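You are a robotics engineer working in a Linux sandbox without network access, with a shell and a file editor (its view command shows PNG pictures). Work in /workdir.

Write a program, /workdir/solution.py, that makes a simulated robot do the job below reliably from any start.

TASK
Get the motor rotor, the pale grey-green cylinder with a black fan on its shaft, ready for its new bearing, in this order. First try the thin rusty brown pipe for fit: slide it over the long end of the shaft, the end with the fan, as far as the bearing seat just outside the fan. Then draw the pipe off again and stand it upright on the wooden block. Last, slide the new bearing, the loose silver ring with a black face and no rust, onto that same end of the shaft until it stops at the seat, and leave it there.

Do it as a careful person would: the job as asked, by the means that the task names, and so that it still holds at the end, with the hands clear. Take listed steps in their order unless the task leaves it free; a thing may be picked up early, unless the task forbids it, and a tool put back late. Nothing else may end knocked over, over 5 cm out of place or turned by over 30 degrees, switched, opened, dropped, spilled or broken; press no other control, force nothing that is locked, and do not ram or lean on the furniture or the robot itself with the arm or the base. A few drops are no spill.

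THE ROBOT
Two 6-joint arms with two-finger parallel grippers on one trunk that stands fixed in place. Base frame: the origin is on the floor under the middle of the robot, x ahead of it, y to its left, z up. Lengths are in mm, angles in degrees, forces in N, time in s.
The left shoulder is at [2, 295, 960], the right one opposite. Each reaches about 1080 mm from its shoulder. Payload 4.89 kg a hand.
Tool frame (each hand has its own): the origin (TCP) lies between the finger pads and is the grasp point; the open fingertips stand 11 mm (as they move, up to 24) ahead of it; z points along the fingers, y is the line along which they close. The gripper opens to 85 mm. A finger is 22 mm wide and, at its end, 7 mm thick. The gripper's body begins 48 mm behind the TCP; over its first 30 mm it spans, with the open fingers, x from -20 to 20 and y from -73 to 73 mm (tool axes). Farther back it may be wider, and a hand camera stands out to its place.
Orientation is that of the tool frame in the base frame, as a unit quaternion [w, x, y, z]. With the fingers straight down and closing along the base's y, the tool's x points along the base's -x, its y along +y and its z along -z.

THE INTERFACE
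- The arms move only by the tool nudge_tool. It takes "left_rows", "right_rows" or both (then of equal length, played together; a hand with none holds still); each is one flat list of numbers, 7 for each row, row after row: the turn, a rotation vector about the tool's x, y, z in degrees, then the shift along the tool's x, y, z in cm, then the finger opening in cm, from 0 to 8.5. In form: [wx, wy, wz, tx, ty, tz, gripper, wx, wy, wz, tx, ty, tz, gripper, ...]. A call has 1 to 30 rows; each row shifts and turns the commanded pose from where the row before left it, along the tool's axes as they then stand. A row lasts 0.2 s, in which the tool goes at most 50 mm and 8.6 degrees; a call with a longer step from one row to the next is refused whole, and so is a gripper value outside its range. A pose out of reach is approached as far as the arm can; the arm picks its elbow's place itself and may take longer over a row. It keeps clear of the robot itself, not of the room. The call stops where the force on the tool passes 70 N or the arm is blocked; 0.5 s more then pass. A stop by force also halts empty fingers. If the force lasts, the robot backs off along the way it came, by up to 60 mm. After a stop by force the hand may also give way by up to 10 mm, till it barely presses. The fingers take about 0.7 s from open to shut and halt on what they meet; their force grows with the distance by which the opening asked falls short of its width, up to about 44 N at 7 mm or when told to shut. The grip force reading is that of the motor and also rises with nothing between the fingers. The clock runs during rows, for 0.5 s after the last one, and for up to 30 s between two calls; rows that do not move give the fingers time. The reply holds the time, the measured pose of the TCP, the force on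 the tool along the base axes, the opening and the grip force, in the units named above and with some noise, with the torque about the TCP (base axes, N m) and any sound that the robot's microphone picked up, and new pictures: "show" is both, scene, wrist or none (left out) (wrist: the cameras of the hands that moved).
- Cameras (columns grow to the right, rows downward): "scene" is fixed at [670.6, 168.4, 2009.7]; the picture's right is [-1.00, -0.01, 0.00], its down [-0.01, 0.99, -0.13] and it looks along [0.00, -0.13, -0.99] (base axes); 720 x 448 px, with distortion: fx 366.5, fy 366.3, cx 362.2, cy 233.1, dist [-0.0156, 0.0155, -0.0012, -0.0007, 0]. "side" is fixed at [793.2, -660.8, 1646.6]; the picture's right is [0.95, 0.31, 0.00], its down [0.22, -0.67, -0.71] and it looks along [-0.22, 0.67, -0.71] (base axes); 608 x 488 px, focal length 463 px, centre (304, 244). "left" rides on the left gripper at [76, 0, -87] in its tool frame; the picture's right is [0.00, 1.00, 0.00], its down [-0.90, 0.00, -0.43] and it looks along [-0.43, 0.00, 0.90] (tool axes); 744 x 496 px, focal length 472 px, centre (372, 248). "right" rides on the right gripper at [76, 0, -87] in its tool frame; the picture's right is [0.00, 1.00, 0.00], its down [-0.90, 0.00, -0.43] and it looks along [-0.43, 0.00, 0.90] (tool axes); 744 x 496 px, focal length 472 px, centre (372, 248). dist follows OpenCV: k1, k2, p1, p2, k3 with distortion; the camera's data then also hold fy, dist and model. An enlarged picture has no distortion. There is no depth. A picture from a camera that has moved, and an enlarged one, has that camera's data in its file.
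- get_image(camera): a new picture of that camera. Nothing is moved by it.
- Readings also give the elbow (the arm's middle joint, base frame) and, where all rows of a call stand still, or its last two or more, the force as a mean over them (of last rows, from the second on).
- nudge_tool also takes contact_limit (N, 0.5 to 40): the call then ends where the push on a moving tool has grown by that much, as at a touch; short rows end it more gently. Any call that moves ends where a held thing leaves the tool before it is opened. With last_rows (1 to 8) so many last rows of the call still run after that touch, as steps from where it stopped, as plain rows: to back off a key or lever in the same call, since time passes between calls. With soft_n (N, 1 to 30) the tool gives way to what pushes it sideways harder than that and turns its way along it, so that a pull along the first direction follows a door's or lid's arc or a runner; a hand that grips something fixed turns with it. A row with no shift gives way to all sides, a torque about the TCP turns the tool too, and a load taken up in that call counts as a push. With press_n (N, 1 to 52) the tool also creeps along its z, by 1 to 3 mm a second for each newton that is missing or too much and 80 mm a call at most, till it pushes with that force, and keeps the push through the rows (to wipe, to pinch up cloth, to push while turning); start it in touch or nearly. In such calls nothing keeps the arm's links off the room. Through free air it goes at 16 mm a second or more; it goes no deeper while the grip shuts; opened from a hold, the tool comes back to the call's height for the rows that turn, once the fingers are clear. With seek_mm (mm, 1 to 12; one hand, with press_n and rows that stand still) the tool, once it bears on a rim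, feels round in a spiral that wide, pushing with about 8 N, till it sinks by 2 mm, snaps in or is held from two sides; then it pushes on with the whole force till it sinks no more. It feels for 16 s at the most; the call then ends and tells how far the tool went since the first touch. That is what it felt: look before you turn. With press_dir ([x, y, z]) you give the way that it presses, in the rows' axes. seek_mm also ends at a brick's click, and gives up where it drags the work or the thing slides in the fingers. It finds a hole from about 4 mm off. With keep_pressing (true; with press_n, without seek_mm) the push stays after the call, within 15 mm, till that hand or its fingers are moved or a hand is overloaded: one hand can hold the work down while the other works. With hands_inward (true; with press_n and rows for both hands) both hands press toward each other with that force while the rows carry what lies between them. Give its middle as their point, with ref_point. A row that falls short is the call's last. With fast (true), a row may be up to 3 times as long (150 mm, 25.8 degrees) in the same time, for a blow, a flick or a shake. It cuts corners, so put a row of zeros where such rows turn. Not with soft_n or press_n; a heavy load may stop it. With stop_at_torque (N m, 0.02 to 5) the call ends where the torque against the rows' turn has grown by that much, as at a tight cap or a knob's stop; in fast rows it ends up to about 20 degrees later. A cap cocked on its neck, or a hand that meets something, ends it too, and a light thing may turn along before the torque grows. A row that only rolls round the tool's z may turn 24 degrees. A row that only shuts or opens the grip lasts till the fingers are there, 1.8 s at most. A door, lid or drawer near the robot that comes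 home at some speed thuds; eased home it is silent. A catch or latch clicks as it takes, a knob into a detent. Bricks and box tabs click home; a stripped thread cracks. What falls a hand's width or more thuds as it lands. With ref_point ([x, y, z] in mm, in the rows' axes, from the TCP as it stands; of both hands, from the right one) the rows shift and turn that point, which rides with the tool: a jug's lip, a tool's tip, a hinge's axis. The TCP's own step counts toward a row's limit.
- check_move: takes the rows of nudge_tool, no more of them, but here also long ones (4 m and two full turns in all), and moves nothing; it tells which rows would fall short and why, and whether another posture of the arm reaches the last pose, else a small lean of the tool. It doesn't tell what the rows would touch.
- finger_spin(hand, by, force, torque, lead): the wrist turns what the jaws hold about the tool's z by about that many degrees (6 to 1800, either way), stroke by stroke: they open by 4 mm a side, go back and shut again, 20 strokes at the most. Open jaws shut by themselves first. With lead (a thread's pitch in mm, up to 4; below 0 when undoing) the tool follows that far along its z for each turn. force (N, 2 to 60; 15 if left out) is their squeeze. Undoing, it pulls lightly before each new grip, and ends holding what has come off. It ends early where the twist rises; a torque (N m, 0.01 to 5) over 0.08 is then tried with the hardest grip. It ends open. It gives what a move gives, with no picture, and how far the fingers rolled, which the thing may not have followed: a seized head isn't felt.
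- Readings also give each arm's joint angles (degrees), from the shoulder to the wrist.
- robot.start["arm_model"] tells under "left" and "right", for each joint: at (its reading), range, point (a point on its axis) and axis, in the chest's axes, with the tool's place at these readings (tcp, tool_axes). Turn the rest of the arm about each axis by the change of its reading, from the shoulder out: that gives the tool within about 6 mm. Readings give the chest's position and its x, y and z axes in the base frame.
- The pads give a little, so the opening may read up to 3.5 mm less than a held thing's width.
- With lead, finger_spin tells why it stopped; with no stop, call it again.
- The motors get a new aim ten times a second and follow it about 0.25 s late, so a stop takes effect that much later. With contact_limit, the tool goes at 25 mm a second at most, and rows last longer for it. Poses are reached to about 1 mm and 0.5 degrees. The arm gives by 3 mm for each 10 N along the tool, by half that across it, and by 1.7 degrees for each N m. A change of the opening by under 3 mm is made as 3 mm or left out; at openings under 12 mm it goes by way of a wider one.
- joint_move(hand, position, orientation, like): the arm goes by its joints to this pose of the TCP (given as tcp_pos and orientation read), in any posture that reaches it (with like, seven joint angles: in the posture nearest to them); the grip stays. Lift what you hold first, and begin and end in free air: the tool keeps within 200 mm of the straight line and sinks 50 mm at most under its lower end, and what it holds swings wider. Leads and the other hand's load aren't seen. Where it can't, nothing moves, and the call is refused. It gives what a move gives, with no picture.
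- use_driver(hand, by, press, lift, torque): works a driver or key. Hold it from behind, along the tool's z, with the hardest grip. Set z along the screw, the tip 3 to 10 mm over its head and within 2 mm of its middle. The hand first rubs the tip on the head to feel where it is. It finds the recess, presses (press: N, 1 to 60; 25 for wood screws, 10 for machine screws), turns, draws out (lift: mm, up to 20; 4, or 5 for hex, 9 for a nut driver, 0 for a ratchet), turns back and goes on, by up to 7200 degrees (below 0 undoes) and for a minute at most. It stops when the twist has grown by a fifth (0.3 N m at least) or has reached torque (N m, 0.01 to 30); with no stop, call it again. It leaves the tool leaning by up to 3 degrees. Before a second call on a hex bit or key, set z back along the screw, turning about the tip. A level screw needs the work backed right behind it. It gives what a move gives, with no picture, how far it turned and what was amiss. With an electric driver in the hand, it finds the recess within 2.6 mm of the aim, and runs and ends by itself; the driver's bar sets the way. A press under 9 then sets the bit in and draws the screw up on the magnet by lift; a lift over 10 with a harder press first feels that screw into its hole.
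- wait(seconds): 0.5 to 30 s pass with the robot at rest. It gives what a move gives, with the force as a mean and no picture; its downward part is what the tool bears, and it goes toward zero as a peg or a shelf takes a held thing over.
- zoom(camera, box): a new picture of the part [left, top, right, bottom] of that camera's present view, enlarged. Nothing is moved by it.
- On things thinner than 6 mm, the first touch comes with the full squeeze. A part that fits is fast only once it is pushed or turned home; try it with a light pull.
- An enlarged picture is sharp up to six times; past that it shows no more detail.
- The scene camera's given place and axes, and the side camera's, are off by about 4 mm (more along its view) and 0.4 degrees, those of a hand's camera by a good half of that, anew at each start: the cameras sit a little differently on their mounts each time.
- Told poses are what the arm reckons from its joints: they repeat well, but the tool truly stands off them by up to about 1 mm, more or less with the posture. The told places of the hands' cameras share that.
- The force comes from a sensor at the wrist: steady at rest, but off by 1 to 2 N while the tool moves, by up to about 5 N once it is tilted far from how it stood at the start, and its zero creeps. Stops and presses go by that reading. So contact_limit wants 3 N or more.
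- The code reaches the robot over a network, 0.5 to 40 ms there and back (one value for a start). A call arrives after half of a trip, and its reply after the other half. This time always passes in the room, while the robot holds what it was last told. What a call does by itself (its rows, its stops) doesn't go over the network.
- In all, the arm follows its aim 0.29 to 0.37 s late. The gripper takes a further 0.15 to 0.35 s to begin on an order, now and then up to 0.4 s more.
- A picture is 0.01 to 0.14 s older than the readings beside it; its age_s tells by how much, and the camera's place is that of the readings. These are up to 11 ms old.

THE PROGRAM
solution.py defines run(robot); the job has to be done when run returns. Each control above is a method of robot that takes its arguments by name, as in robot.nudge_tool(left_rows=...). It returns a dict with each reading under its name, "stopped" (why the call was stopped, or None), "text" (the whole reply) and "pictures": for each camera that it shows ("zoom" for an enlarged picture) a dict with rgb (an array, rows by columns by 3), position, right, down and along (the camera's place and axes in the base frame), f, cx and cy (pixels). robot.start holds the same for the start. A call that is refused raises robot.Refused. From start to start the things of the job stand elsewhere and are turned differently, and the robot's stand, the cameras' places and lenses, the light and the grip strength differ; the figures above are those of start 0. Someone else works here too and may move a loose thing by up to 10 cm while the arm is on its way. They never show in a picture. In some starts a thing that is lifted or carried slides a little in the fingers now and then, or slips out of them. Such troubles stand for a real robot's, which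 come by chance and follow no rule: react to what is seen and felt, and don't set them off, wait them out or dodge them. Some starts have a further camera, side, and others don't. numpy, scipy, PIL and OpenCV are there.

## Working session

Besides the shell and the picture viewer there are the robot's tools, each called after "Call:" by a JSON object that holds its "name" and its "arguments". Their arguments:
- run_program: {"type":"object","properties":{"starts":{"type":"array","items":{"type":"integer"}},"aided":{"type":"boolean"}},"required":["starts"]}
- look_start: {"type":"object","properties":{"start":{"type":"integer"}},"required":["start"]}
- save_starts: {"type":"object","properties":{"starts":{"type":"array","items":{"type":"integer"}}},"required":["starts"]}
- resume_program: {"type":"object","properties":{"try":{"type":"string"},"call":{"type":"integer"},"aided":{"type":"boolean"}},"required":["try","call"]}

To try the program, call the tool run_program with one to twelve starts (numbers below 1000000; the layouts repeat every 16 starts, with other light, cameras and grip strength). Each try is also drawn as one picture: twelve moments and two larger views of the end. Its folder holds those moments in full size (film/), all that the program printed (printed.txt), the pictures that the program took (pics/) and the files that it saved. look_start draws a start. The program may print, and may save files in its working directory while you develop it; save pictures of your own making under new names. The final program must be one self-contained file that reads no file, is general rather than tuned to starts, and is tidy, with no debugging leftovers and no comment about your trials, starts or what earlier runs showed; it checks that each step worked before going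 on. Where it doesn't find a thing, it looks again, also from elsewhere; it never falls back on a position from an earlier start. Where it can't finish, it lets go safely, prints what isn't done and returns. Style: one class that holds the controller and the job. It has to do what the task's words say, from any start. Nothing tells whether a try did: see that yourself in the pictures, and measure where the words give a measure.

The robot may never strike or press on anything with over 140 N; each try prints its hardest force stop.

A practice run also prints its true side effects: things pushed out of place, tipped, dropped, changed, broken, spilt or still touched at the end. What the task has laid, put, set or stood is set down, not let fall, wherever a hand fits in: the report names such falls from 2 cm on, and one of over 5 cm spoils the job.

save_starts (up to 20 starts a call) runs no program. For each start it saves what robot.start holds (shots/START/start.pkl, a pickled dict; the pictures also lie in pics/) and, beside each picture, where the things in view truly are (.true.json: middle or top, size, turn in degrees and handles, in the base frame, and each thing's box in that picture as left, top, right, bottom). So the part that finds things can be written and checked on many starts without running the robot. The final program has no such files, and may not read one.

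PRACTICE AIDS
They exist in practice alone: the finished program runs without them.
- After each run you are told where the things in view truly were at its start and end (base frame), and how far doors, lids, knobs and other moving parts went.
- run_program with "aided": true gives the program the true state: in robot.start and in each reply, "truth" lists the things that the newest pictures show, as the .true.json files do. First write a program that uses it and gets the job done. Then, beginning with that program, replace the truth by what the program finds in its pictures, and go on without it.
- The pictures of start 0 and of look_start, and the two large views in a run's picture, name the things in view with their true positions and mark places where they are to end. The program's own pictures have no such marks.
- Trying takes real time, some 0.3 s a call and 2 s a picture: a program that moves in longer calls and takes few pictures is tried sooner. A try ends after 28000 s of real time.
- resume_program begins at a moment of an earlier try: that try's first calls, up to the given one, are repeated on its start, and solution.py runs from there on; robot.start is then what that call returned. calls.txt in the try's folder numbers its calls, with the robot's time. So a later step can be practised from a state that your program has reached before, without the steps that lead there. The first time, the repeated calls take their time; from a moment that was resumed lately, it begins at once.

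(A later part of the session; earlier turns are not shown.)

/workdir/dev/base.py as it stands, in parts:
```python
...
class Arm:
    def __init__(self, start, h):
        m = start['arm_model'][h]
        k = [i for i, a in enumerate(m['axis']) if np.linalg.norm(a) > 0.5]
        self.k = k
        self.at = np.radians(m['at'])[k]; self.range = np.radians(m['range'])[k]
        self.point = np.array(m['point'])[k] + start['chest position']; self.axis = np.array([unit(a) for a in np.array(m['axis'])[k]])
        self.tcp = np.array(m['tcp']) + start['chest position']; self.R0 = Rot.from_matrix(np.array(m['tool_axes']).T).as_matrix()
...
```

View /tmp/m.png

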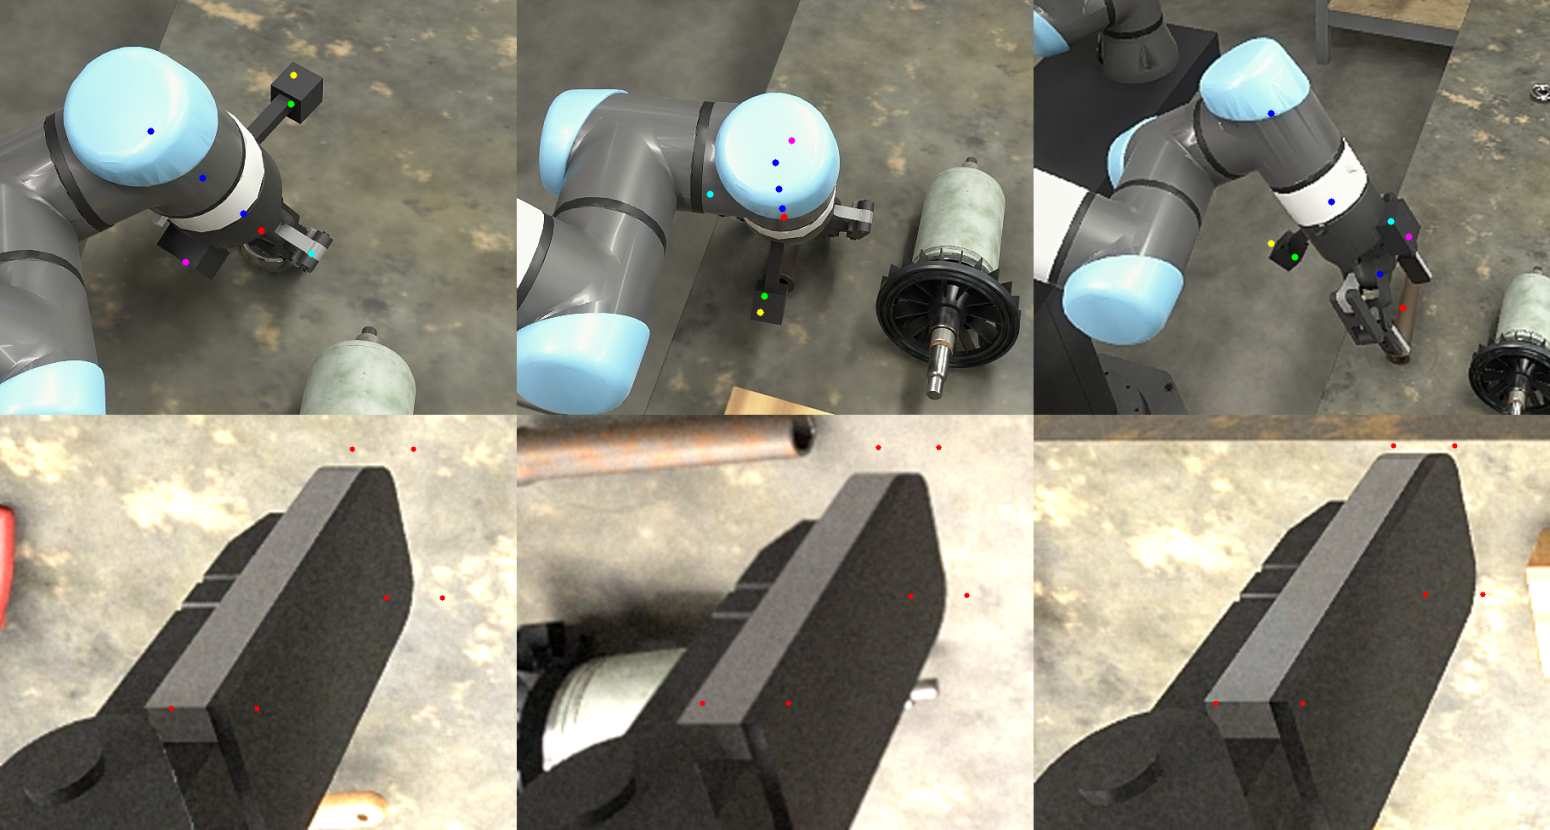

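```bash
cd /workdir; cat > dev/vis.py <<'EOF'
from types import SimpleNamespace

import cv2
import numpy as np
from scipy.spatial.transform import Rotation

UP = np.array([0.0, 0.0, 1.0])

ROTOR = SimpleNamespace(
    body=[(-233, -211, 5.5), (-211, -196, 11.0), (-196, -77, 34.0), (-77, -44, 16.0), (-44, -33, 55.0),
          (-33, -12, 10.9), (-12, 0, 8.5), (0, 4.5, 8.7), (4.5, 30, 7.4), (30, 33.5, 4.5), (33.5, 47.3, 5.0)],
    sides=[(-190, -90, 34.0, 34.0, -1), (-30, -13.5, 10.9, 10.9, 0), (-11, -0.5, 8.5, 8.5, 0), (1, 4, 8.7, 8.7, 0),
           (5.5, 29.5, 7.5, 7.2, 0), (35, 46, 5.2, 5.2, 0)],
    rims=[(-196, 34.0, -1), (-34, 55.0, 0), (-12, 8.5, 0), (0, 8.5, 0), (4.5, 7.5, 0), (47.3, 4.8, 0)])
PIPE = SimpleNamespace(
    body=[(0, 131, 12.0), (131, 135, 13.7)],
    sides=[(1, 126, 12.0, 12.0, 0)],
    rims=[(0, 12.0, 0), (135, 13.7, 0), (135, 8.7, 1)])
BEARING = SimpleNamespace(
    body=[(0, 12, 19.9)],
    sides=[(1, 11, 20.0, 20.0, 0)],
    rims=[(11.5, 20.0, 0), (12, 17.0, 1), (12, 11.7, -1), (12, 8.9, 1)])


def unit(v):
    return np.asarray(v, float) / np.linalg.norm(v)


def pose_of(origin, axes=np.eye(3)):
    pose = np.eye(4)
    pose[:3, :3], pose[:3, 3] = axes, origin
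    return pose


def step_of(shift=(0, 0, 0), turn=(0, 0, 0)):
    return pose_of(shift, Rotation.from_rotvec(turn, degrees=True).as_matrix())


def frame_of(origin, z, y):
    z = unit(z)
    x = unit(np.cross(y, z))
    return pose_of(origin, np.column_stack([x, np.cross(z, x), z]))


def carry(pose, points):
    return np.asarray(points, float) @ pose[:3, :3].T + pose[:3, 3]


def view_of(picture, mount=np.eye(4)):
    axes = Rotation.from_matrix(np.column_stack([picture[k] for k in ('right', 'down', 'along')])).as_matrix()
    dist = picture.get('dist')
    return SimpleNamespace(
        pose=pose_of(picture['position'], axes) @ mount, rgb=np.asarray(picture['rgb'], np.float32),
        focal=np.array([picture['f'], picture.get('fy') or picture['f']]),
        centre=np.array([picture['cx'], picture['cy']]) - 0.5,
        dist=np.zeros(5) if dist is None else np.asarray(dist, float),
        hidden=np.zeros(picture['rgb'].shape[:2], np.uint8))


def project(view, points):
    local = carry(np.linalg.inv(view.pose), points)
    x, y = np.moveaxis(np.clip(local[..., :2] / np.maximum(local[..., 2:], 1.0), -2.5, 2.5), -1, 0)
    k1, k2, p1, p2, k3 = view.dist
    r2 = np.minimum(x * x + y * y, 2.0)
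    gain = 1 + r2 * (k1 + r2 * (k2 + r2 * k3))
    bent = np.stack([x * gain + 2 * p1 * x * y + p2 * (r2 + 2 * x * x),
                     y * gain + 2 * p2 * x * y + p1 * (r2 + 2 * y * y)], -1)
    return bent * view.focal + view.centre


def sample(image, pixels):
    return cv2.remap(image, np.ascontiguousarray(pixels, np.float32), None, cv2.INTER_LINEAR)


def visible(view, pixels, margin=4):
    rows, columns = view.hidden.shape
    u, v = np.moveaxis(np.round(pixels).astype(int), -1, 0)
    inside = (u >= margin) & (u < columns - margin) & (v >= margin) & (v < rows - margin)
    return inside & (view.hidden[np.clip(v, 0, rows - 1), np.clip(u, 0, columns - 1)] == 0)


def outline(shape, eye):
    """Rows of point, tangent, outward direction, sign, id."""
    rows = []
    k = 0
    for start, end, outward, sign in getattr(shape, 'lines', ()):
        for t in np.linspace(0, 1, 20):
            rows.append([*(np.add(start, t * np.subtract(end, start))), *unit(np.subtract(end, start)), *outward, sign, k])
        k += 1
    bearing, distance = np.arctan2(eye[1], eye[0]), np.hypot(eye[0], eye[1])
    for z0, z1, r0, r1, sign in getattr(shape, 'sides', ()):
        if distance > 1.2 * max(r0, r1):
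            for t in np.linspace(0, 1, int(3 * np.sqrt(z1 - z0))):
                r = r0 + t * (r1 - r0)
                for side in (-1, 1):
                    angle = bearing + side * np.arccos(r / distance)
                    c, s = np.cos(angle), np.sin(angle)
                    rows.append([r * c, r * s, z0 + t * (z1 - z0), 0, 0, 1, c, s, 0, sign, k])
        k += 1
    for z, r, sign in getattr(shape, 'rims', ()):
        for angle in np.linspace(0, 2 * np.pi, int(11 * np.sqrt(r)), endpoint=False):
            c, s = np.cos(angle), np.sin(angle)
            rows.append([r * c, r * s, z, -s, c, 0, c, s, 0, sign, k])
        k += 1
    rows = np.array(rows)
    rays = eye - rows[:, :3]
    rays /= np.linalg.norm(rays, axis=1, keepdims=True)
    path = rows[:, None, :3] + rays[:, None] * np.geomspace(1.0, 250.0, 60)[:, None]
    radius, height = np.hypot(path[..., 0], path[..., 1]), path[..., 2]
    clear = np.ones(len(rows), bool)
    for z0, z1, r in getattr(shape, 'body', ()):
        clear &= ~((height > z0) & (height < z1) & (radius < r - 0.35)).any(1)
    return rows[clear]


def edge_points(shape, pose, view):
    rows = outline(shape, carry(np.linalg.inv(pose), view.pose[:3, 3]))
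    pixels = project(view, carry(pose, rows[:, :3]))
    keep = visible(view, pixels)
    rows, pixels = rows[keep], pixels[keep]
    tangent, outward = (project(view, carry(pose, rows[:, :3] + 0.1 * rows[:, k:k + 3])) - pixels for k in (3, 6))
    normal = tangent[:, ::-1] * [1, -1] / (np.linalg.norm(tangent, axis=1, keepdims=True) + 1e-9)
    normal *= np.where((normal * outward).sum(1, keepdims=True) < 0, -1, 1)
    slope = np.stack([project(view, carry(pose @ step_of(d[:3], d[3:]), rows[:, :3])) - pixels
                      for d in 0.01 * np.eye(6)], -1) / 0.01
    return SimpleNamespace(pixels=pixels, normal=normal, slope=slope, sign=rows[:, 9], id=rows[:, 10].astype(int), local=rows[:, :3],
                           scale=view.focal[0] / np.linalg.norm(carry(pose, rows[:, :3]) - view.pose[:3, 3], axis=1))


def edge_field(view, blur):
    image = cv2.GaussianBlur(np.log(view.rgb + 20), (0, 0), blur)
    gx, gy = (cv2.Sobel(image, cv2.CV_32F, *order) * (blur / 8) for order in ((1, 0), (0, 1)))
    power = (gx * gx + gy * gy).mean(2) + 0.06 ** 2
    return np.dstack([(gx * gx - gy * gy).mean(2) / power, 2 * (gx * gy).mean(2) / power,
                      gx.mean(2) / np.sqrt(power), gy.mean(2) / np.sqrt(power)])


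def search(shape, pose, views, spread):
    random = np.random.default_rng(0)
    mean, cover = np.zeros(6), np.diag(spread ** 2)
    for _ in range(8):
        trials = random.multivariate_normal(np.zeros(6), cover, 1500)
        score, count = np.zeros(len(trials)), 0
        for view in views:
            e = edge_points(shape, pose @ step_of(mean[:3], mean[3:]), view)
            if len(e.pixels) < 5:
                continue
            pixels = e.pixels + np.einsum('nij,tj->tni', e.slope, trials, optimize=True)
            blur = np.clip(0.22 * np.median(pixels.std(0)), 1.0, 6.0)
            nx, ny = e.normal.T
            free = e.sign == 0
            weights = np.column_stack([free * (nx * nx - ny * ny), free * 2 * nx * ny, e.sign * nx, e.sign * ny])
            score += sample(edge_field(view, blur), pixels).reshape(len(trials), -1) @ weights.ravel()
            count += len(nx)
        score -= 0.003 * count * (((mean + trials) / (spread + 1e-9)) ** 2).sum(1)
        best = trials[np.argsort(-score)[:30]]
        mean, cover = mean + best[:5].mean(0), np.cov(best.T) + 0.05 * cover
    return pose @ step_of(mean[:3], mean[3:])


def edge_offsets(view, e, reach):
    across = np.arange(-12, 12.5, 0.5)
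    profile = np.mean([sample(view.rgb, e.pixels[:, None] + across[:, None] * e.normal[:, None]
                              + along * e.normal[:, None, ::-1] * [1, -1]) for along in range(-2, 3)], 0)
    profile = cv2.GaussianBlur(profile, (9, 1), 1.5)
    rise = np.gradient(profile, 0.5, axis=1)
    strength = np.where(e.sign[:, None] == 0, np.sqrt((rise ** 2).mean(2)), e.sign[:, None] * rise.mean(2))
    contrast = np.maximum(strength, 0) / (profile.mean(2) + 20)
    contrast = contrast / (contrast + 0.04)
    peaks = (strength >= np.roll(strength, 1, 1)) & (strength > np.roll(strength, -1, 1))
    merit = peaks * contrast * np.exp(-0.5 * (across / reach[:, None]) ** 2)
    at, index = merit[:, 1:-1].argmax(1) + 1, np.arange(len(merit))
    before, top, after = (strength[index, at + k] for k in (-1, 0, 1))
    offset = across[at] + 0.25 * (after - before) / np.maximum(2 * top - before - after, 1e-6)
    return np.clip(offset, -12, 12), contrast[index, at] * peaks[index, at]


def fit(shape, pose, views, spread, coarse=True, log=None):
    spread = np.asarray(spread, float)
    first = pose
    if coarse:
        pose = search(shape, pose, views, spread)
    support = [0.0]
    for width in (3.0, 2.2, 1.6, 1.2, 1.0, 1.0):
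        moved = np.linalg.inv(first) @ pose
        moved = np.r_[moved[:3, 3], Rotation.from_matrix(moved[:3, :3]).as_rotvec(degrees=True)]
        stiffness = 1 / (spread + 1e-3) ** 2
        normal, pull, support = np.diag(stiffness), -stiffness * moved, []
        if log is not None: log.clear()
        for view in views:
            e = edge_points(shape, pose, view)
            if len(e.pixels) < 5:
                support.append(0.0)
                continue
            noise = np.hypot(0.5, 0.12 * e.scale)
            offset, contrast = edge_offsets(view, e, 1.5 * width * noise)
            weight = 0.2 * contrast ** 2 / noise ** 2 / (1 + (offset / (width * noise)) ** 2) ** 2
            slope = np.einsum('ni,nij->nj', e.normal, e.slope)
            normal += slope.T @ (weight[:, None] * slope)
            pull += slope.T @ (weight * offset)
            support.append(np.mean((contrast > 0.3) & (np.abs(offset) < 1.5 * noise)))
            if log is not None: log.append((view, e, offset, contrast, weight))
        step = np.linalg.solve(normal, pull)
        pose = pose @ step_of(step[:3], step[3:])
    return pose, np.array(support)
EOF
cat > dev/dbg.py <<'EOF'
import pickle, json, glob, os, cv2, numpy as np
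from scipy.spatial.transform import Rotation
np.set_printoptions(precision=2, suppress=True, linewidth=170)
def load(f): return pickle.load(open(f,'rb'))
def loadpic(f):
    p=json.load(open(f[:-4]+'.json')); p['rgb']=cv2.imread(f)[:,:,::-1]; return p
def tool_of(st,h='right'):
    q=st[h+'_orientation']; T=np.eye(4); T[:3,:3]=Rotation.from_quat([*q[1:],q[0]]).as_matrix(); T[:3,3]=st[h+'_tcp_pos']; return T
def vec(T): return np.r_[T[:3,3],Rotation.from_matrix(T[:3,:3]).as_rotvec(degrees=True)]
def overlay(item,k=1,crop=True,size=(744,496),gain=1.0):
    view,e,off,con,w=item
    im=np.clip(view.rgb[:,:,::-1]*gain,0,255).astype(np.uint8); im[view.hidden>0]//=2
    lo=np.array([0,0]); hi=np.array(im.shape[1::-1])
    if crop:
        lo=np.maximum(e.pixels.min(0)-15,0).astype(int); hi=np.minimum(e.pixels.max(0)+15,hi).astype(int)
    im=im[lo[1]:hi[1],lo[0]:hi[0]]; k=min(size[0]/im.shape[1],size[1]/im.shape[0])
    im=cv2.resize(im,None,fx=k,fy=k,interpolation=cv2.INTER_CUBIC)
    noise=np.hypot(0.5,0.12*e.scale)
    for p,o,c,n in zip(e.pixels,off,con,noise):
        q=((p+0.5-lo)*k-0.5)*16
        cv2.circle(im,tuple(q.astype(int)),20,(0,255,0) if c>0.3 and abs(o)<1.5*n else (0,0,255),-1,cv2.LINE_AA,4)
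    c=np.zeros((size[1],size[0],3),np.uint8); c[:im.shape[0],:im.shape[1]]=im[:size[1],:size[0]]; return c
def grid(ims,cols,f='/tmp/m.png'):
    ims=list(ims)
    while len(ims)%cols: ims.append(np.zeros_like(ims[0]))
    cv2.imwrite(f,np.vstack([np.hstack(ims[i:i+cols]) for i in range(0,len(ims),cols)]))
def byid(log):
    out={}
    for view,e,off,con,w in log:
        for i in np.unique(e.id):
            m=(e.id==i)&(con>0.3)
            out.setdefault(int(i),[]).append('%5.2f(%2d/%2d)'%(np.median((off/e.scale)[m]) if m.any() else np.nan,m.sum(),(e.id==i).sum()))
    for i in sorted(out): print('   ',i,' '.join(out[i]))
EOF
cat > /tmp/t.py <<'EOF'
import sys; sys.path.insert(0,'/workdir/dev')
from vis import *; from dbg import *
from scipy.optimize import least_squares
# nominal camera mount
M=[]
for f in glob.glob('/workdir/runs/003_start0/[pr]?.pkl'):
    p=load(f); M.append(vec(np.linalg.inv(tool_of(p['state']))@view_of(p).pose))
M=np.array(M); print(np.median(M,0),M.std(0)); CAM=step_of(np.median(M,0)[:3],np.median(M,0)[3:]); print(CAM.round(4))
def fingers(yi,yo,xn,xf,zt,zb):
    L=[]
    for s in (-1,1):
        L+=[((xf,s*yi,-12),(xf,s*yi,5),(-1,0,0),1),((-6,s*yi,zt),(6,s*yi,zt),(0,0,1),1),((xn,s*yo,0),(xn,s*yo,6),(0,s,0),0),((xn,s*yo,-25),(xn,s*yo,0),(0,s,0),0),
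            ((xn,s*(yi+1),-25),(xn,s*(yi+1),5),(0,s,0),1),((xn,s*(yi+2),zb),(xn,s*(yo-1),zb),(0,0,-1),-1),((10.2,s*(yi+1.5),zt-.9),(10.2,s*(yo-1),zt-.9),(1,0,1),0)]
    return SimpleNamespace(lines=L)
ims=[];R=[]
for i in range(16):
  for h in ('left','right'):
    s=load(f'/workdir/shots/{i}/start.pkl'); v=view_of(s['pictures'][h]); T=v.pose@np.linalg.inv(CAM); log=[]
    P,sup=fit(fingers(43,50.3,11,-11,11,-26.5),T,[v],[2.5,2.5,2.5,.3,.3,.3],log=log)
    R.append(vec(np.linalg.inv(T)@P)); 
    if i<3: print(i,h,R[-1],sup); ims.append(overlay(log[0],size=(780,250),gain=1.5))
    if i<1: byid(log)
print(np.mean(R,0),np.std(R,0)); grid(ims,2)
EOF
python3 /tmp/t.py
```

```text
[ 75.59  -0.25 -86.04 -19.96 -19.99  88.41] [0.35 0.22 0.3  0.07 0.06 0.04]
[[ -0.    -0.9   -0.43  75.59]
 [  1.    -0.    -0.    -0.25]
 [  0.    -0.43   0.9  -86.04]
 [  0.     0.     0.     1.  ]]
0 left [-3.67  0.42  3.19 -0.12 -0.13  0.15] [0.59]
    0 -0.44(17/20)
    1 -0.02(20/20)
    2 -0.03(19/20)
    3  0.01(19/20)
    4  1.07(11/20)
    5 -0.53(17/20)
    6 -0.00(20/20)
    7 -0.43(20/20)
    8 -0.02(20/20)
    9 -0.06(20/20)
    10  0.03(20/20)
    11  1.06(14/20)
    12 -0.36(13/20)
    13 -0.01(20/20)
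0 right [-1.8  -4.25  1.61  0.19 -0.36 -0.14] [0.65]
    0 -0.34(20/20)
    1 -0.05(20/20)
    2  0.01(20/20)
    3 -0.09(20/20)
    4 -0.31(13/20)
    5 -0.07(20/20)
    6 -0.08(20/20)
    7 -0.40(20/20)
    8 -0.02(20/20)
    9 -0.02(20/20)
    10  0.01(20/20)
    11  0.69(12/20)
    12 -0.27(20/20)
    13 -0.05(20/20)
1 left [-0.63  0.65 -2.12 -0.24 -0.18  0.18] [0.56]
1 right [-0.98 -1.73  4.11  0.01 -0.44  0.05] [0.7]
2 left [ 0.3  -1.34  0.78  0.05 -0.22 -0.03] [0.56]
2 right [-2.83  1.24  1.84 -0.22 -0.48  0.16] [0.7]
[-1.42 -0.1   0.83 -0.03 -0.32  0.05] [1.43 1.72 2.23 0.1  0.13 0.12]
```

View /tmp/m.png

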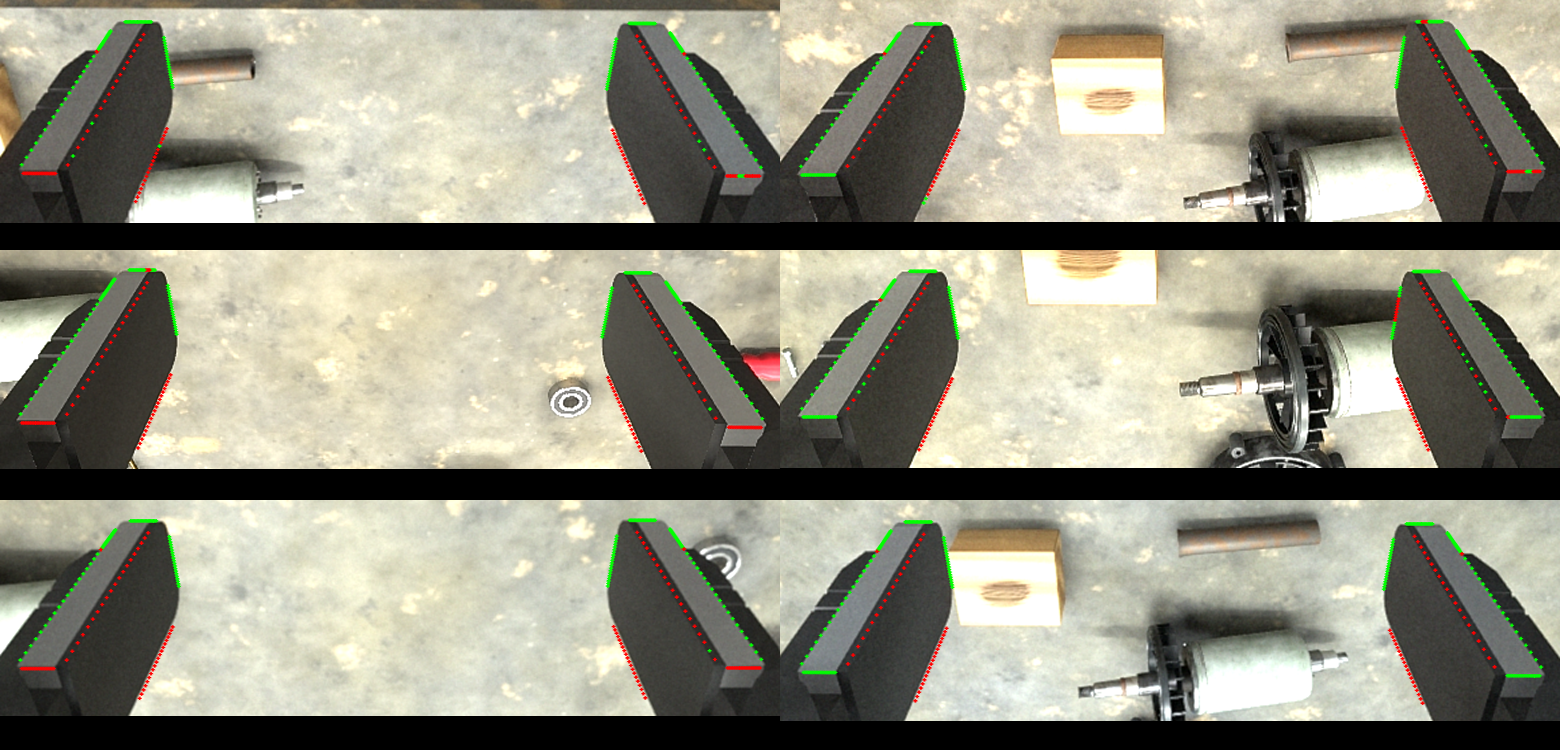

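Call:
{"name": "save_starts", "arguments": {"starts": [16,17,18,19,20,21,22,23,24,25,26,27,28,29,30,31,32,33,34,35]}}

```text
shots/16: start.pkl, pics/000_scene.true.json, pics/000_right.true.json, pics/000_left.true.json, pics/000_side.true.json
shots/17: start.pkl, pics/000_scene.true.json, pics/000_right.true.json, pics/000_left.true.json, pics/000_side.true.json
shots/18: start.pkl, pics/000_scene.true.json, pics/000_right.true.json, pics/000_left.true.json, pics/000_side.true.json
shots/19: start.pkl, pics/000_scene.true.json, pics/000_right.true.json, pics/000_left.true.json, pics/000_side.true.json
shots/20: start.pkl, pics/000_scene.true.json, pics/000_right.true.json, pics/000_left.true.json, pics/000_side.true.json
shots/21: start.pkl, pics/000_scene.true.json, pics/000_right.true.json, pics/000_left.true.json, pics/000_side.true.json
shots/22: start.pkl, pics/000_scene.true.json, pics/000_right.true.json, pics/000_left.true.json, pics/000_side.true.json
shots/23: start.pkl, pics/000_scene.true.json, pics/000_right.true.json, pics/000_left.true.json, pics/000_side.true.json
shots/24: start.pkl, pics/000_scene.true.json, pics/000_right.true.json, pics/000_left.true.json, pics/000_side.true.json
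shots/25: start.pkl, pics/000_scene.true.json, pics/000_right.true.json, pics/000_left.true.json, pics/000_side.true.json
shots/26: start.pkl, pics/000_scene.true.json, pics/000_right.true.json, pics/000_left.true.json, pics/000_side.true.json
shots/27: start.pkl, pics/000_scene.true.json, pics/000_right.true.json, pics/000_left.true.json, pics/000_side.true.json
shots/28: start.pkl, pics/000_scene.true.json, pics/000_right.true.json, pics/000_left.true.json, pics/000_side.true.json
shots/29: start.pkl, pics/000_scene.true.json, pics/000_right.true.json, pics/000_left.true.json, pics/000_side.true.json
shots/30: start.pkl, pics/000_scene.true.json, pics/000_right.true.json, pics/000_left.true.json, pics/000_side.true.json
shots/31: start.pkl, pics/000_scene.true.json, pics/000_right.true.json, pics/000_left.true.json, pics/000_side.true.json
shots/32: start.pkl, pics/000_scene.true.json, pics/000_right.true.json, pics/000_left.true.json, pics/000_side.true.json
shots/33: start.pkl, pics/000_scene.true.json, pics/000_right.true.json, pics/000_left.true.json, pics/000_side.true.json
shots/34: start.pkl, pics/000_scene.true.json, pics/000_right.true.json, pics/000_left.true.json, pics/000_side.true.json
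shots/35: start.pkl, pics/000_scene.true.json, pics/000_right.true.json, pics/000_left.true.json, pics/000_side.true.json
```

Call:
{"name": "save_starts", "arguments": {"starts": [36,37,38,39,40,41,42,43,44,45,46,47,48,49,50,51,52,53,54,55]}}

```text
shots/36: start.pkl, pics/000_scene.true.json, pics/000_right.true.json, pics/000_left.true.json, pics/000_side.true.json
shots/37: start.pkl, pics/000_scene.true.json, pics/000_right.true.json, pics/000_left.true.json, pics/000_side.true.json
shots/38: start.pkl, pics/000_scene.true.json, pics/000_right.true.json, pics/000_left.true.json, pics/000_side.true.json
shots/39: start.pkl, pics/000_scene.true.json, pics/000_right.true.json, pics/000_left.true.json, pics/000_side.true.json
shots/40: start.pkl, pics/000_scene.true.json, pics/000_right.true.json, pics/000_left.true.json, pics/000_side.true.json
shots/41: start.pkl, pics/000_scene.true.json, pics/000_right.true.json, pics/000_left.true.json, pics/000_side.true.json
shots/42: start.pkl, pics/000_scene.true.json, pics/000_right.true.json, pics/000_left.true.json, pics/000_side.true.json
shots/43: start.pkl, pics/000_scene.true.json, pics/000_right.true.json, pics/000_left.true.json, pics/000_side.true.json
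shots/44: start.pkl, pics/000_scene.true.json, pics/000_right.true.json, pics/000_left.true.json, pics/000_side.true.json
shots/45: start.pkl, pics/000_scene.true.json, pics/000_right.true.json, pics/000_left.true.json, pics/000_side.true.json
shots/46: start.pkl, pics/000_scene.true.json, pics/000_right.true.json, pics/000_left.true.json, pics/000_side.true.json
shots/47: start.pkl, pics/000_scene.true.json, pics/000_right.true.json, pics/000_left.true.json, pics/000_side.true.json
shots/48: start.pkl, pics/000_scene.true.json, pics/000_right.true.json, pics/000_left.true.json, pics/000_side.true.json
shots/49: start.pkl, pics/000_scene.true.json, pics/000_right.true.json, pics/000_left.true.json, pics/000_side.true.json
shots/50: start.pkl, pics/000_scene.true.json, pics/000_right.true.json, pics/000_left.true.json, pics/000_side.true.json
shots/51: start.pkl, pics/000_scene.true.json, pics/000_right.true.json, pics/000_left.true.json, pics/000_side.true.json
shots/52: start.pkl, pics/000_scene.true.json, pics/000_right.true.json, pics/000_left.true.json, pics/000_side.true.json
shots/53: start.pkl, pics/000_scene.true.json, pics/000_right.true.json, pics/000_left.true.json, pics/000_side.true.json
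shots/54: start.pkl, pics/000_scene.true.json, pics/000_right.true.json, pics/000_left.true.json, pics/000_side.true.json
shots/55: start.pkl, pics/000_scene.true.json, pics/000_right.true.json, pics/000_left.true.json, pics/000_side.true.json
```

```bash
cd /workdir; cat > /tmp/t.py <<'EOF'
import sys; sys.path.insert(0,'/workdir/dev')
from vis import *; from dbg import *
S=[load(f'/workdir/shots/{i}/start.pkl') for i in range(56)]
print('widths',sorted(set(s[h+'_width'] for s in S for h in ('left','right'))), 'no side:',[i for i,s in enumerate(S) if 'side' not in s['pictures']])
tr=[{t['name']:t for t in json.load(open(f'/workdir/shots/{i}/pics/000_scene.true.json'))['things']} for i in range(56)]
print('same layout', all(tr[i][n].get('centre')==tr[i%16][n].get('centre') for i in range(56) for n in ('new bearing','steel drift pipe')))
M=np.array([vec(np.linalg.inv(tool_of(s,h))@view_of(s['pictures'][h]).pose) for s in S for h in ('left','right')])
print(M.mean(0),M.std(0)); CAM=step_of(M.mean(0)[:3],M.mean(0)[3:]); print(CAM.round(4))
def fingers(yi,yo,xn,xf,zt,zb,zc):
    L=[]
    for s in (-1,1):
        L+=[((xf,s*yi,-12),(xf,s*yi,5),(-1,0,0),1),((-6,s*yi,zt),(6,s*yi,zt),(0,0,1),1),((xn,s*yo,-25),(xn,s*yo,6),(0,s,0),0),
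            ((xn,s*(yi+2),zb),(xn,s*(yo-1),zb),(0,0,-1),0),((10,s*(yi+1.5),zc),(10,s*(yo-1),zc),(1,0,1),1)]
    return SimpleNamespace(lines=L)
par=np.array([42.7,50.2,11,-10.6,11,-26.3,10.2])
V=[view_of(s['pictures'][h]) for s in S for h in ('left','right')]
T0=[v.pose@np.linalg.inv(CAM) for v in V]; P=list(T0)
for it in range(6):
    R=[];res={};sups=[]
    for k,v in enumerate(V):
        log=[]
        if it==0: P[k]=search(fingers(*par),T0[k],[v],np.array([2.5,2.5,2.5,.01,.01,.01]))
        p,sup=fit(fingers(*par),P[k],[v],[5,5,5,.01,.01,.01],coarse=False,log=log); P[k]=pose_of(p[:3,3],T0[k][:3,:3]); sups.append(sup[0])
        R.append(vec(np.linalg.inv(T0[k])@p)); _,e,off,con,w=log[0]
        for i in range(5):
            m=(e.id%5==i)&(con>0.25)
            if m.any(): res.setdefault(i,[]).append(np.median((off/e.scale)[m]))
    r=np.array([np.median(res[i]) for i in range(5)])
    print(par,'mean',np.mean(R,0)[:3],'sd',np.std(R,0)[:3],'max',np.abs(R).max(0)[:3],'res',r,'sup',np.min(sups).round(2),np.median(sups))
    par[3]-=r[0]*1.5; par[1]+=r[2]; par[5]-=r[3]; par[6]+=r[4]; par[4]+=r[1]
EOF
time python3 /tmp/t.py
```

```text
widths [85.0, 85.1, 85.2, 85.3] no side: []
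same layout True
[ 75.72   0.03 -86.36 -19.97 -19.98  88.38] [0.44 0.46 0.3  0.06 0.06 0.06]
[[  0.    -0.9   -0.43  75.72]
 [  1.     0.    -0.     0.03]
 [  0.    -0.43   0.9  -86.36]
 [  0.     0.     0.     1.  ]]
[ 42.7  50.2  11.  -10.6  11.  -26.3  10.2] mean [-0.95  0.04  1.05] sd [1.72 1.55 2.63] max [4.97 4.01 8.57] res [-0.31 -0.08 -0.11 -0.16 -0.03] sup 0.41 0.62
[ 42.7   50.09  11.   -10.13  10.92 -26.14  10.17] mean [-0.92  0.04  1.06] sd [1.71 1.53 2.66] max [4.89 4.   8.58] res [-0.05 -0.07 -0.07 -0.19 -0.04] sup 0.54 0.815
[ 42.7   50.02  11.   -10.05  10.85 -25.94  10.13] mean [-0.9   0.04  1.07] sd [1.7  1.53 2.65] max [4.87 3.98 8.69] res [-0.01 -0.04 -0.02 -0.06 -0.04] sup 0.54 0.8925000000000001
[ 42.7   50.    11.   -10.03  10.81 -25.88  10.09] mean [-0.89  0.04  1.06] sd [1.7  1.53 2.65] max [4.85 3.98 8.68] res [ 0.   -0.02 -0.01 -0.02 -0.03] sup 0.6 0.91
[ 42.7   49.99  11.   -10.03  10.79 -25.86  10.06] mean [-0.88  0.04  1.05] sd [1.7  1.53 2.65] max [4.85 3.98 8.67] res [ 0.   -0.01 -0.   -0.01 -0.01] sup 0.62 0.9075
[ 42.7   49.99  11.   -10.04  10.78 -25.85  10.05] mean [-0.88  0.04  1.05] sd [1.7  1.53 2.65] max [4.84 3.98 8.67] res [ 0. -0. -0. -0. -0.] sup 0.62 0.91
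real	1m33.118s
user	2m11.494s
sys	0m5.391s
```

```bash
cd /workdir; cat >> dev/vis.py <<'EOF'


CAMERA = pose_of([75.7, 0.0, -86.4], np.array([[0, -0.9026, -0.4305], [1, 0, 0], [0, -0.4305, 0.9026]]))
FINGERS = SimpleNamespace(lines=[line for s in (-1, 1) for line in (
    ((-10.4, 42.45 * s, -12), (-10.4, 42.45 * s, 5), (-1, 0, 0), 1),
    ((-6, 42.45 * s, 11.2), (6, 42.45 * s, 11.2), (0, 0, 1), 1),
    ((10.5, 49.7 * s, -24), (10.5, 49.7 * s, 6), (0, s, 0), 0),
    ((10.5, 44.5 * s, -25.2), (10.5, 48.7 * s, -25.2), (0, 0, -1), 0),
    ((9.5, 44 * s, 10.5), (9.5, 48.7 * s, 10.5), (1, 0, 1), 1))])


def calibrate(picture):
    view = view_of(picture)
    told = view.pose @ np.linalg.inv(CAMERA)
    seen, support = fit(FINGERS, told, [view], [3, 3, 4, 0.01, 0.01, 0.15])
    return np.linalg.inv(CAMERA) @ np.linalg.inv(seen) @ view.pose, support


def hide(view, points, margin=3):
    hull = cv2.convexHull(np.clip(project(view, points), -5000, 5000).astype(np.int32))
    cv2.fillConvexPoly(view.hidden, hull, 1)
    cv2.polylines(view.hidden, [hull], True, 1, 2 * margin)


def corners(xs, ys, zs):
    return np.array([[x, y, z] for x in xs for y in ys for z in zs], float)


def fingertip(width):
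    return -32.0 + np.sqrt(57.0 ** 2 - (width / 2 - 5.0) ** 2)


def hide_fingers(view, tool, width):
    tip, half = fingertip(width), width / 2
    for s in (-1, 1):
        hide(view, carry(tool, corners((-11, 11), (s * half, s * (half + 8)), (tip - 45, tip))))
        hide(view, carry(tool, np.vstack([corners((-8, 8), (s * (half + 12),), (tip - 8,)), corners((-14, 14), (s * (half + 3), s * (half + 20)), (tip - 40,))])))
        hide(view, carry(tool, corners((-14, 18), (s * (half - 1), s * (half + 45)), (tip - 75, tip - 33))))


def grip_pose(tilt, origin):
    c, s = np.cos(np.radians(tilt)), np.sin(np.radians(tilt))
    return pose_of(origin, np.array([[0, -1, 0], [-c, 0, -s], [s, 0, -c]]))
EOF
cat > /tmp/t.py <<'EOF'
import sys; sys.path.insert(0,'/workdir/dev')
from vis import *; from dbg import *
s0=load('/workdir/shots/0/start.pkl'); mount={h:calibrate(s0['pictures'][h])[0] for h in ('left','right')}
print({h:vec(m) for h,m in mount.items()})
def V(f,h='right',w=None):
    p=load(f'/workdir/runs/{f}.pkl'); v=view_of(p,mount[h]); v.tool=view_of(p).pose@np.linalg.inv(CAMERA); hide_fingers(v,v.tool,p['state'][h+'_width']); return v
ims=[]; log=[]
G=grip_pose(60,[0,17,75.5])
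for f in ['p2','p3','p4','p6','p7','p8','p9']:
    v=V('003_start0/'+f); P,sup=fit(PIPE,v.tool@np.linalg.inv(G),[v],[1,3,3,3,1,0],log=log); print(f,vec(G@np.linalg.inv(v.tool)@P),sup)
    if f in('p3','p6'): byid(log); ims.append(overlay(log[0],crop=False,size=(520,346),gain=1.5))
G=grip_pose(38,[0,0,0]); G[:3,3]=np.array([0,0,1.5])-G[:3,:3]@[-11,0,23]
for f in ['003_start0/'+x for x in ('r1','r2','r3','r4','r5','r6','r7','r7z','r8')]+['005_start0/z0','005_start0/z1','005_start0/z2']:
    v=V(f); P,sup=fit(BEARING,v.tool@np.linalg.inv(G),[v],[1,3,3,3,1,0],log=log); print(f,vec(G@np.linalg.inv(v.tool)@P),sup,P[:3,3])
    if f[-2:] in('7z','r2'): byid(log); ims.append(overlay(log[0],crop=False,size=(520,346)))
t=np.radians(9.4); R0=frame_of([840,-185,922],[0,-np.cos(t),np.sin(t)],UP)
vs=[V('002_start0/'+f) for f in ('a_top','b_obl','b_obl_zoom')]
P,sup=fit(ROTOR,R0,vs,[2,2,2,1,1,0],log=log); print(vec(np.linalg.inv(R0)@P),sup); byid(log); ims+=[overlay(l,size=(520,346)) for l in log[:2]]
vs=[V('003_start0/'+f) for f in ('r4','r5','r6')]
P,sup=fit(ROTOR,R0,vs,[2,2,2,1,1,0],log=log); print(vec(np.linalg.inv(R0)@P),sup); byid(log); ims+=[overlay(l,size=(520,346),gain=1.5) for l in log]
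grid(ims,3)
EOF
time python3 /tmp/t.py
```

```text
{'left': array([-1.02, -1.39, -2.22,  0.  ,  0.08, -0.18]), 'right': array([ 4.24, -0.5 ,  0.13, -0.  , -0.11,  0.23])}
p2 [-0.31 -0.29  0.16 -0.74 -0.03  0.  ] [0.8]
p3 [ 0.24 -0.88  0.03 -0.95 -0.18 -0.  ] [0.88]
    0  0.09(36/38)
    1 -0.07(17/19)
    2 -0.01(39/40)
    3 -0.01(27/32)
p4 [ 0.22 -0.64  0.07 -0.87 -0.18 -0.  ] [0.94]
p6 [ 0.22 -0.75  0.06 -0.91 -0.18 -0.  ] [0.95]
    0  0.09(38/38)
    1 -0.06(19/19)
    2 -0.01(38/40)
    3 -0.02(32/32)
p7 [ 0.23 -0.42  0.1  -0.78 -0.2   0.  ] [0.91]
p8 [ 0.27 -1.04  0.04 -1.01 -0.23 -0.  ] [0.96]
p9 [ 0.29 -0.93  0.04 -0.97 -0.24  0.  ] [0.98]
003_start0/r1 [ 1.45  0.27 -3.59 -0.19  0.23  0.  ] [0.94] [759.95 121.36 856.62]
003_start0/r2 [ 0.06  0.06 -3.53 -0.68  0.02 -0.  ] [0.94] [760.8  121.   856.68]
    1 -0.15(39/39)
    2  0.03(45/45)
    3  0.06(37/37)
    4  0.08(32/32)
003_start0/r3 [ 0.03  0.22 -3.5   0.28  0.01  0.  ] [0.86] [ 760.97  121.09 1036.82]
003_start0/r4 [ 0.11 -0.15 -3.16  0.5   0.04  0.  ] [0.75] [ 859.68 -251.23 1081.71]
003_start0/r5 [ 0.09 -0.63 -4.69 -0.57  0.05 -0.  ] [0.69] [ 840.28 -250.1  1001.5 ]
003_start0/r6 [ 0.11 -0.57 -4.8  -0.25  0.03 -0.  ] [0.71] [ 890.47 -249.96  970.64]
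003_start0/r7 [ 0.11 -0.13 -3.1   0.72  0.03 -0.  ] [0.77] [ 839.63 -237.76  929.09]
003_start0/r7z [ 0.09 -0.8  -4.46 -1.66  0.12 -0.  ] [0.67] [ 839.61 -236.43  928.11]
    1 -0.16(30/30)
    2  0.04(38/38)
    3 -0.02(31/37)
    4 -0.28(32/32)
003_start0/r8 [ 0.07 -0.01 -2.77  1.55  0.02  0.  ] [0.82] [ 839.96 -215.35  925.75]
005_start0/z0 [ 0.15 -0.23 -2.92 -0.17  0.07  0.  ] [0.73] [ 840.06 -237.15  930.52]
005_start0/z1 [ 0.1  -0.24 -2.74 -0.14  0.08  0.  ] [0.75] [ 840.12 -203.04  924.84]
005_start0/z2 [ 0.27 -0.58 -2.28 -0.03  0.17  0.  ] [0.73] [ 840.09 -183.23  922.24]
[-0.82 -0.29  1.97  0.03  0.3   0.  ] [0.67 0.59 0.77]
    0  0.03(21/25) -0.08(54/60)
    1 -0.25(23/24) -0.60(24/24) -0.10(24/24)
    2  0.08(16/18) -0.13(18/18) -0.03(18/18)
    3 -0.26(10/10) -0.18(10/10) -0.03(10/10)
    4  0.11(28/28) -0.19(28/28)  0.08(28/28)
    5 -0.06(18/18) -0.10(18/18) -0.11(18/18)
    6  1.54( 3/20)  1.83(10/33)
    7 -0.37(25/40)  0.02(23/39) -0.07( 4/23)
    8 -0.56(19/19) -0.05(19/19) -0.02(19/19)
    9 -0.09(17/17)  0.44(17/17)  0.01(17/17)
    10 -0.25(18/18) -0.03(18/18)  0.06(18/18)
    11 -0.23(24/24) -0.87(11/14)   nan( 0/14)
[ 0.67 -0.22  1.03 -0.38 -0.28  0.  ] [0.71 0.74 0.66]
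    0 -0.05(21/22) -0.04( 3/ 4) -3.48( 1/ 1)
    1  0.08(24/24) -0.21(24/24) -0.31(24/24)
    2  0.08(18/18)  0.21(18/18)  0.00(18/18)
    3  0.12(10/10)  0.16(10/10) -0.16(10/10)
    4  0.28(28/28)  0.08(28/28)  0.33(28/28)
    5  0.28(17/18)  0.20(18/18) -0.19(17/18)
    6 -1.02(21/30)
    7  0.20(49/49)  0.13(51/55) -0.04(41/43)
    8  0.18(18/18)  0.03(17/17) -0.08(13/13)
    9  0.09(18/18)  0.20(17/17) -0.03(16/16)
    10  0.33(17/17) -0.25(17/17)  0.38(17/17)
    11  0.16(22/24)  0.09(24/24)  0.10(24/24)
real	0m15.825s
user	0m26.302s
sys	0m1.165s
```

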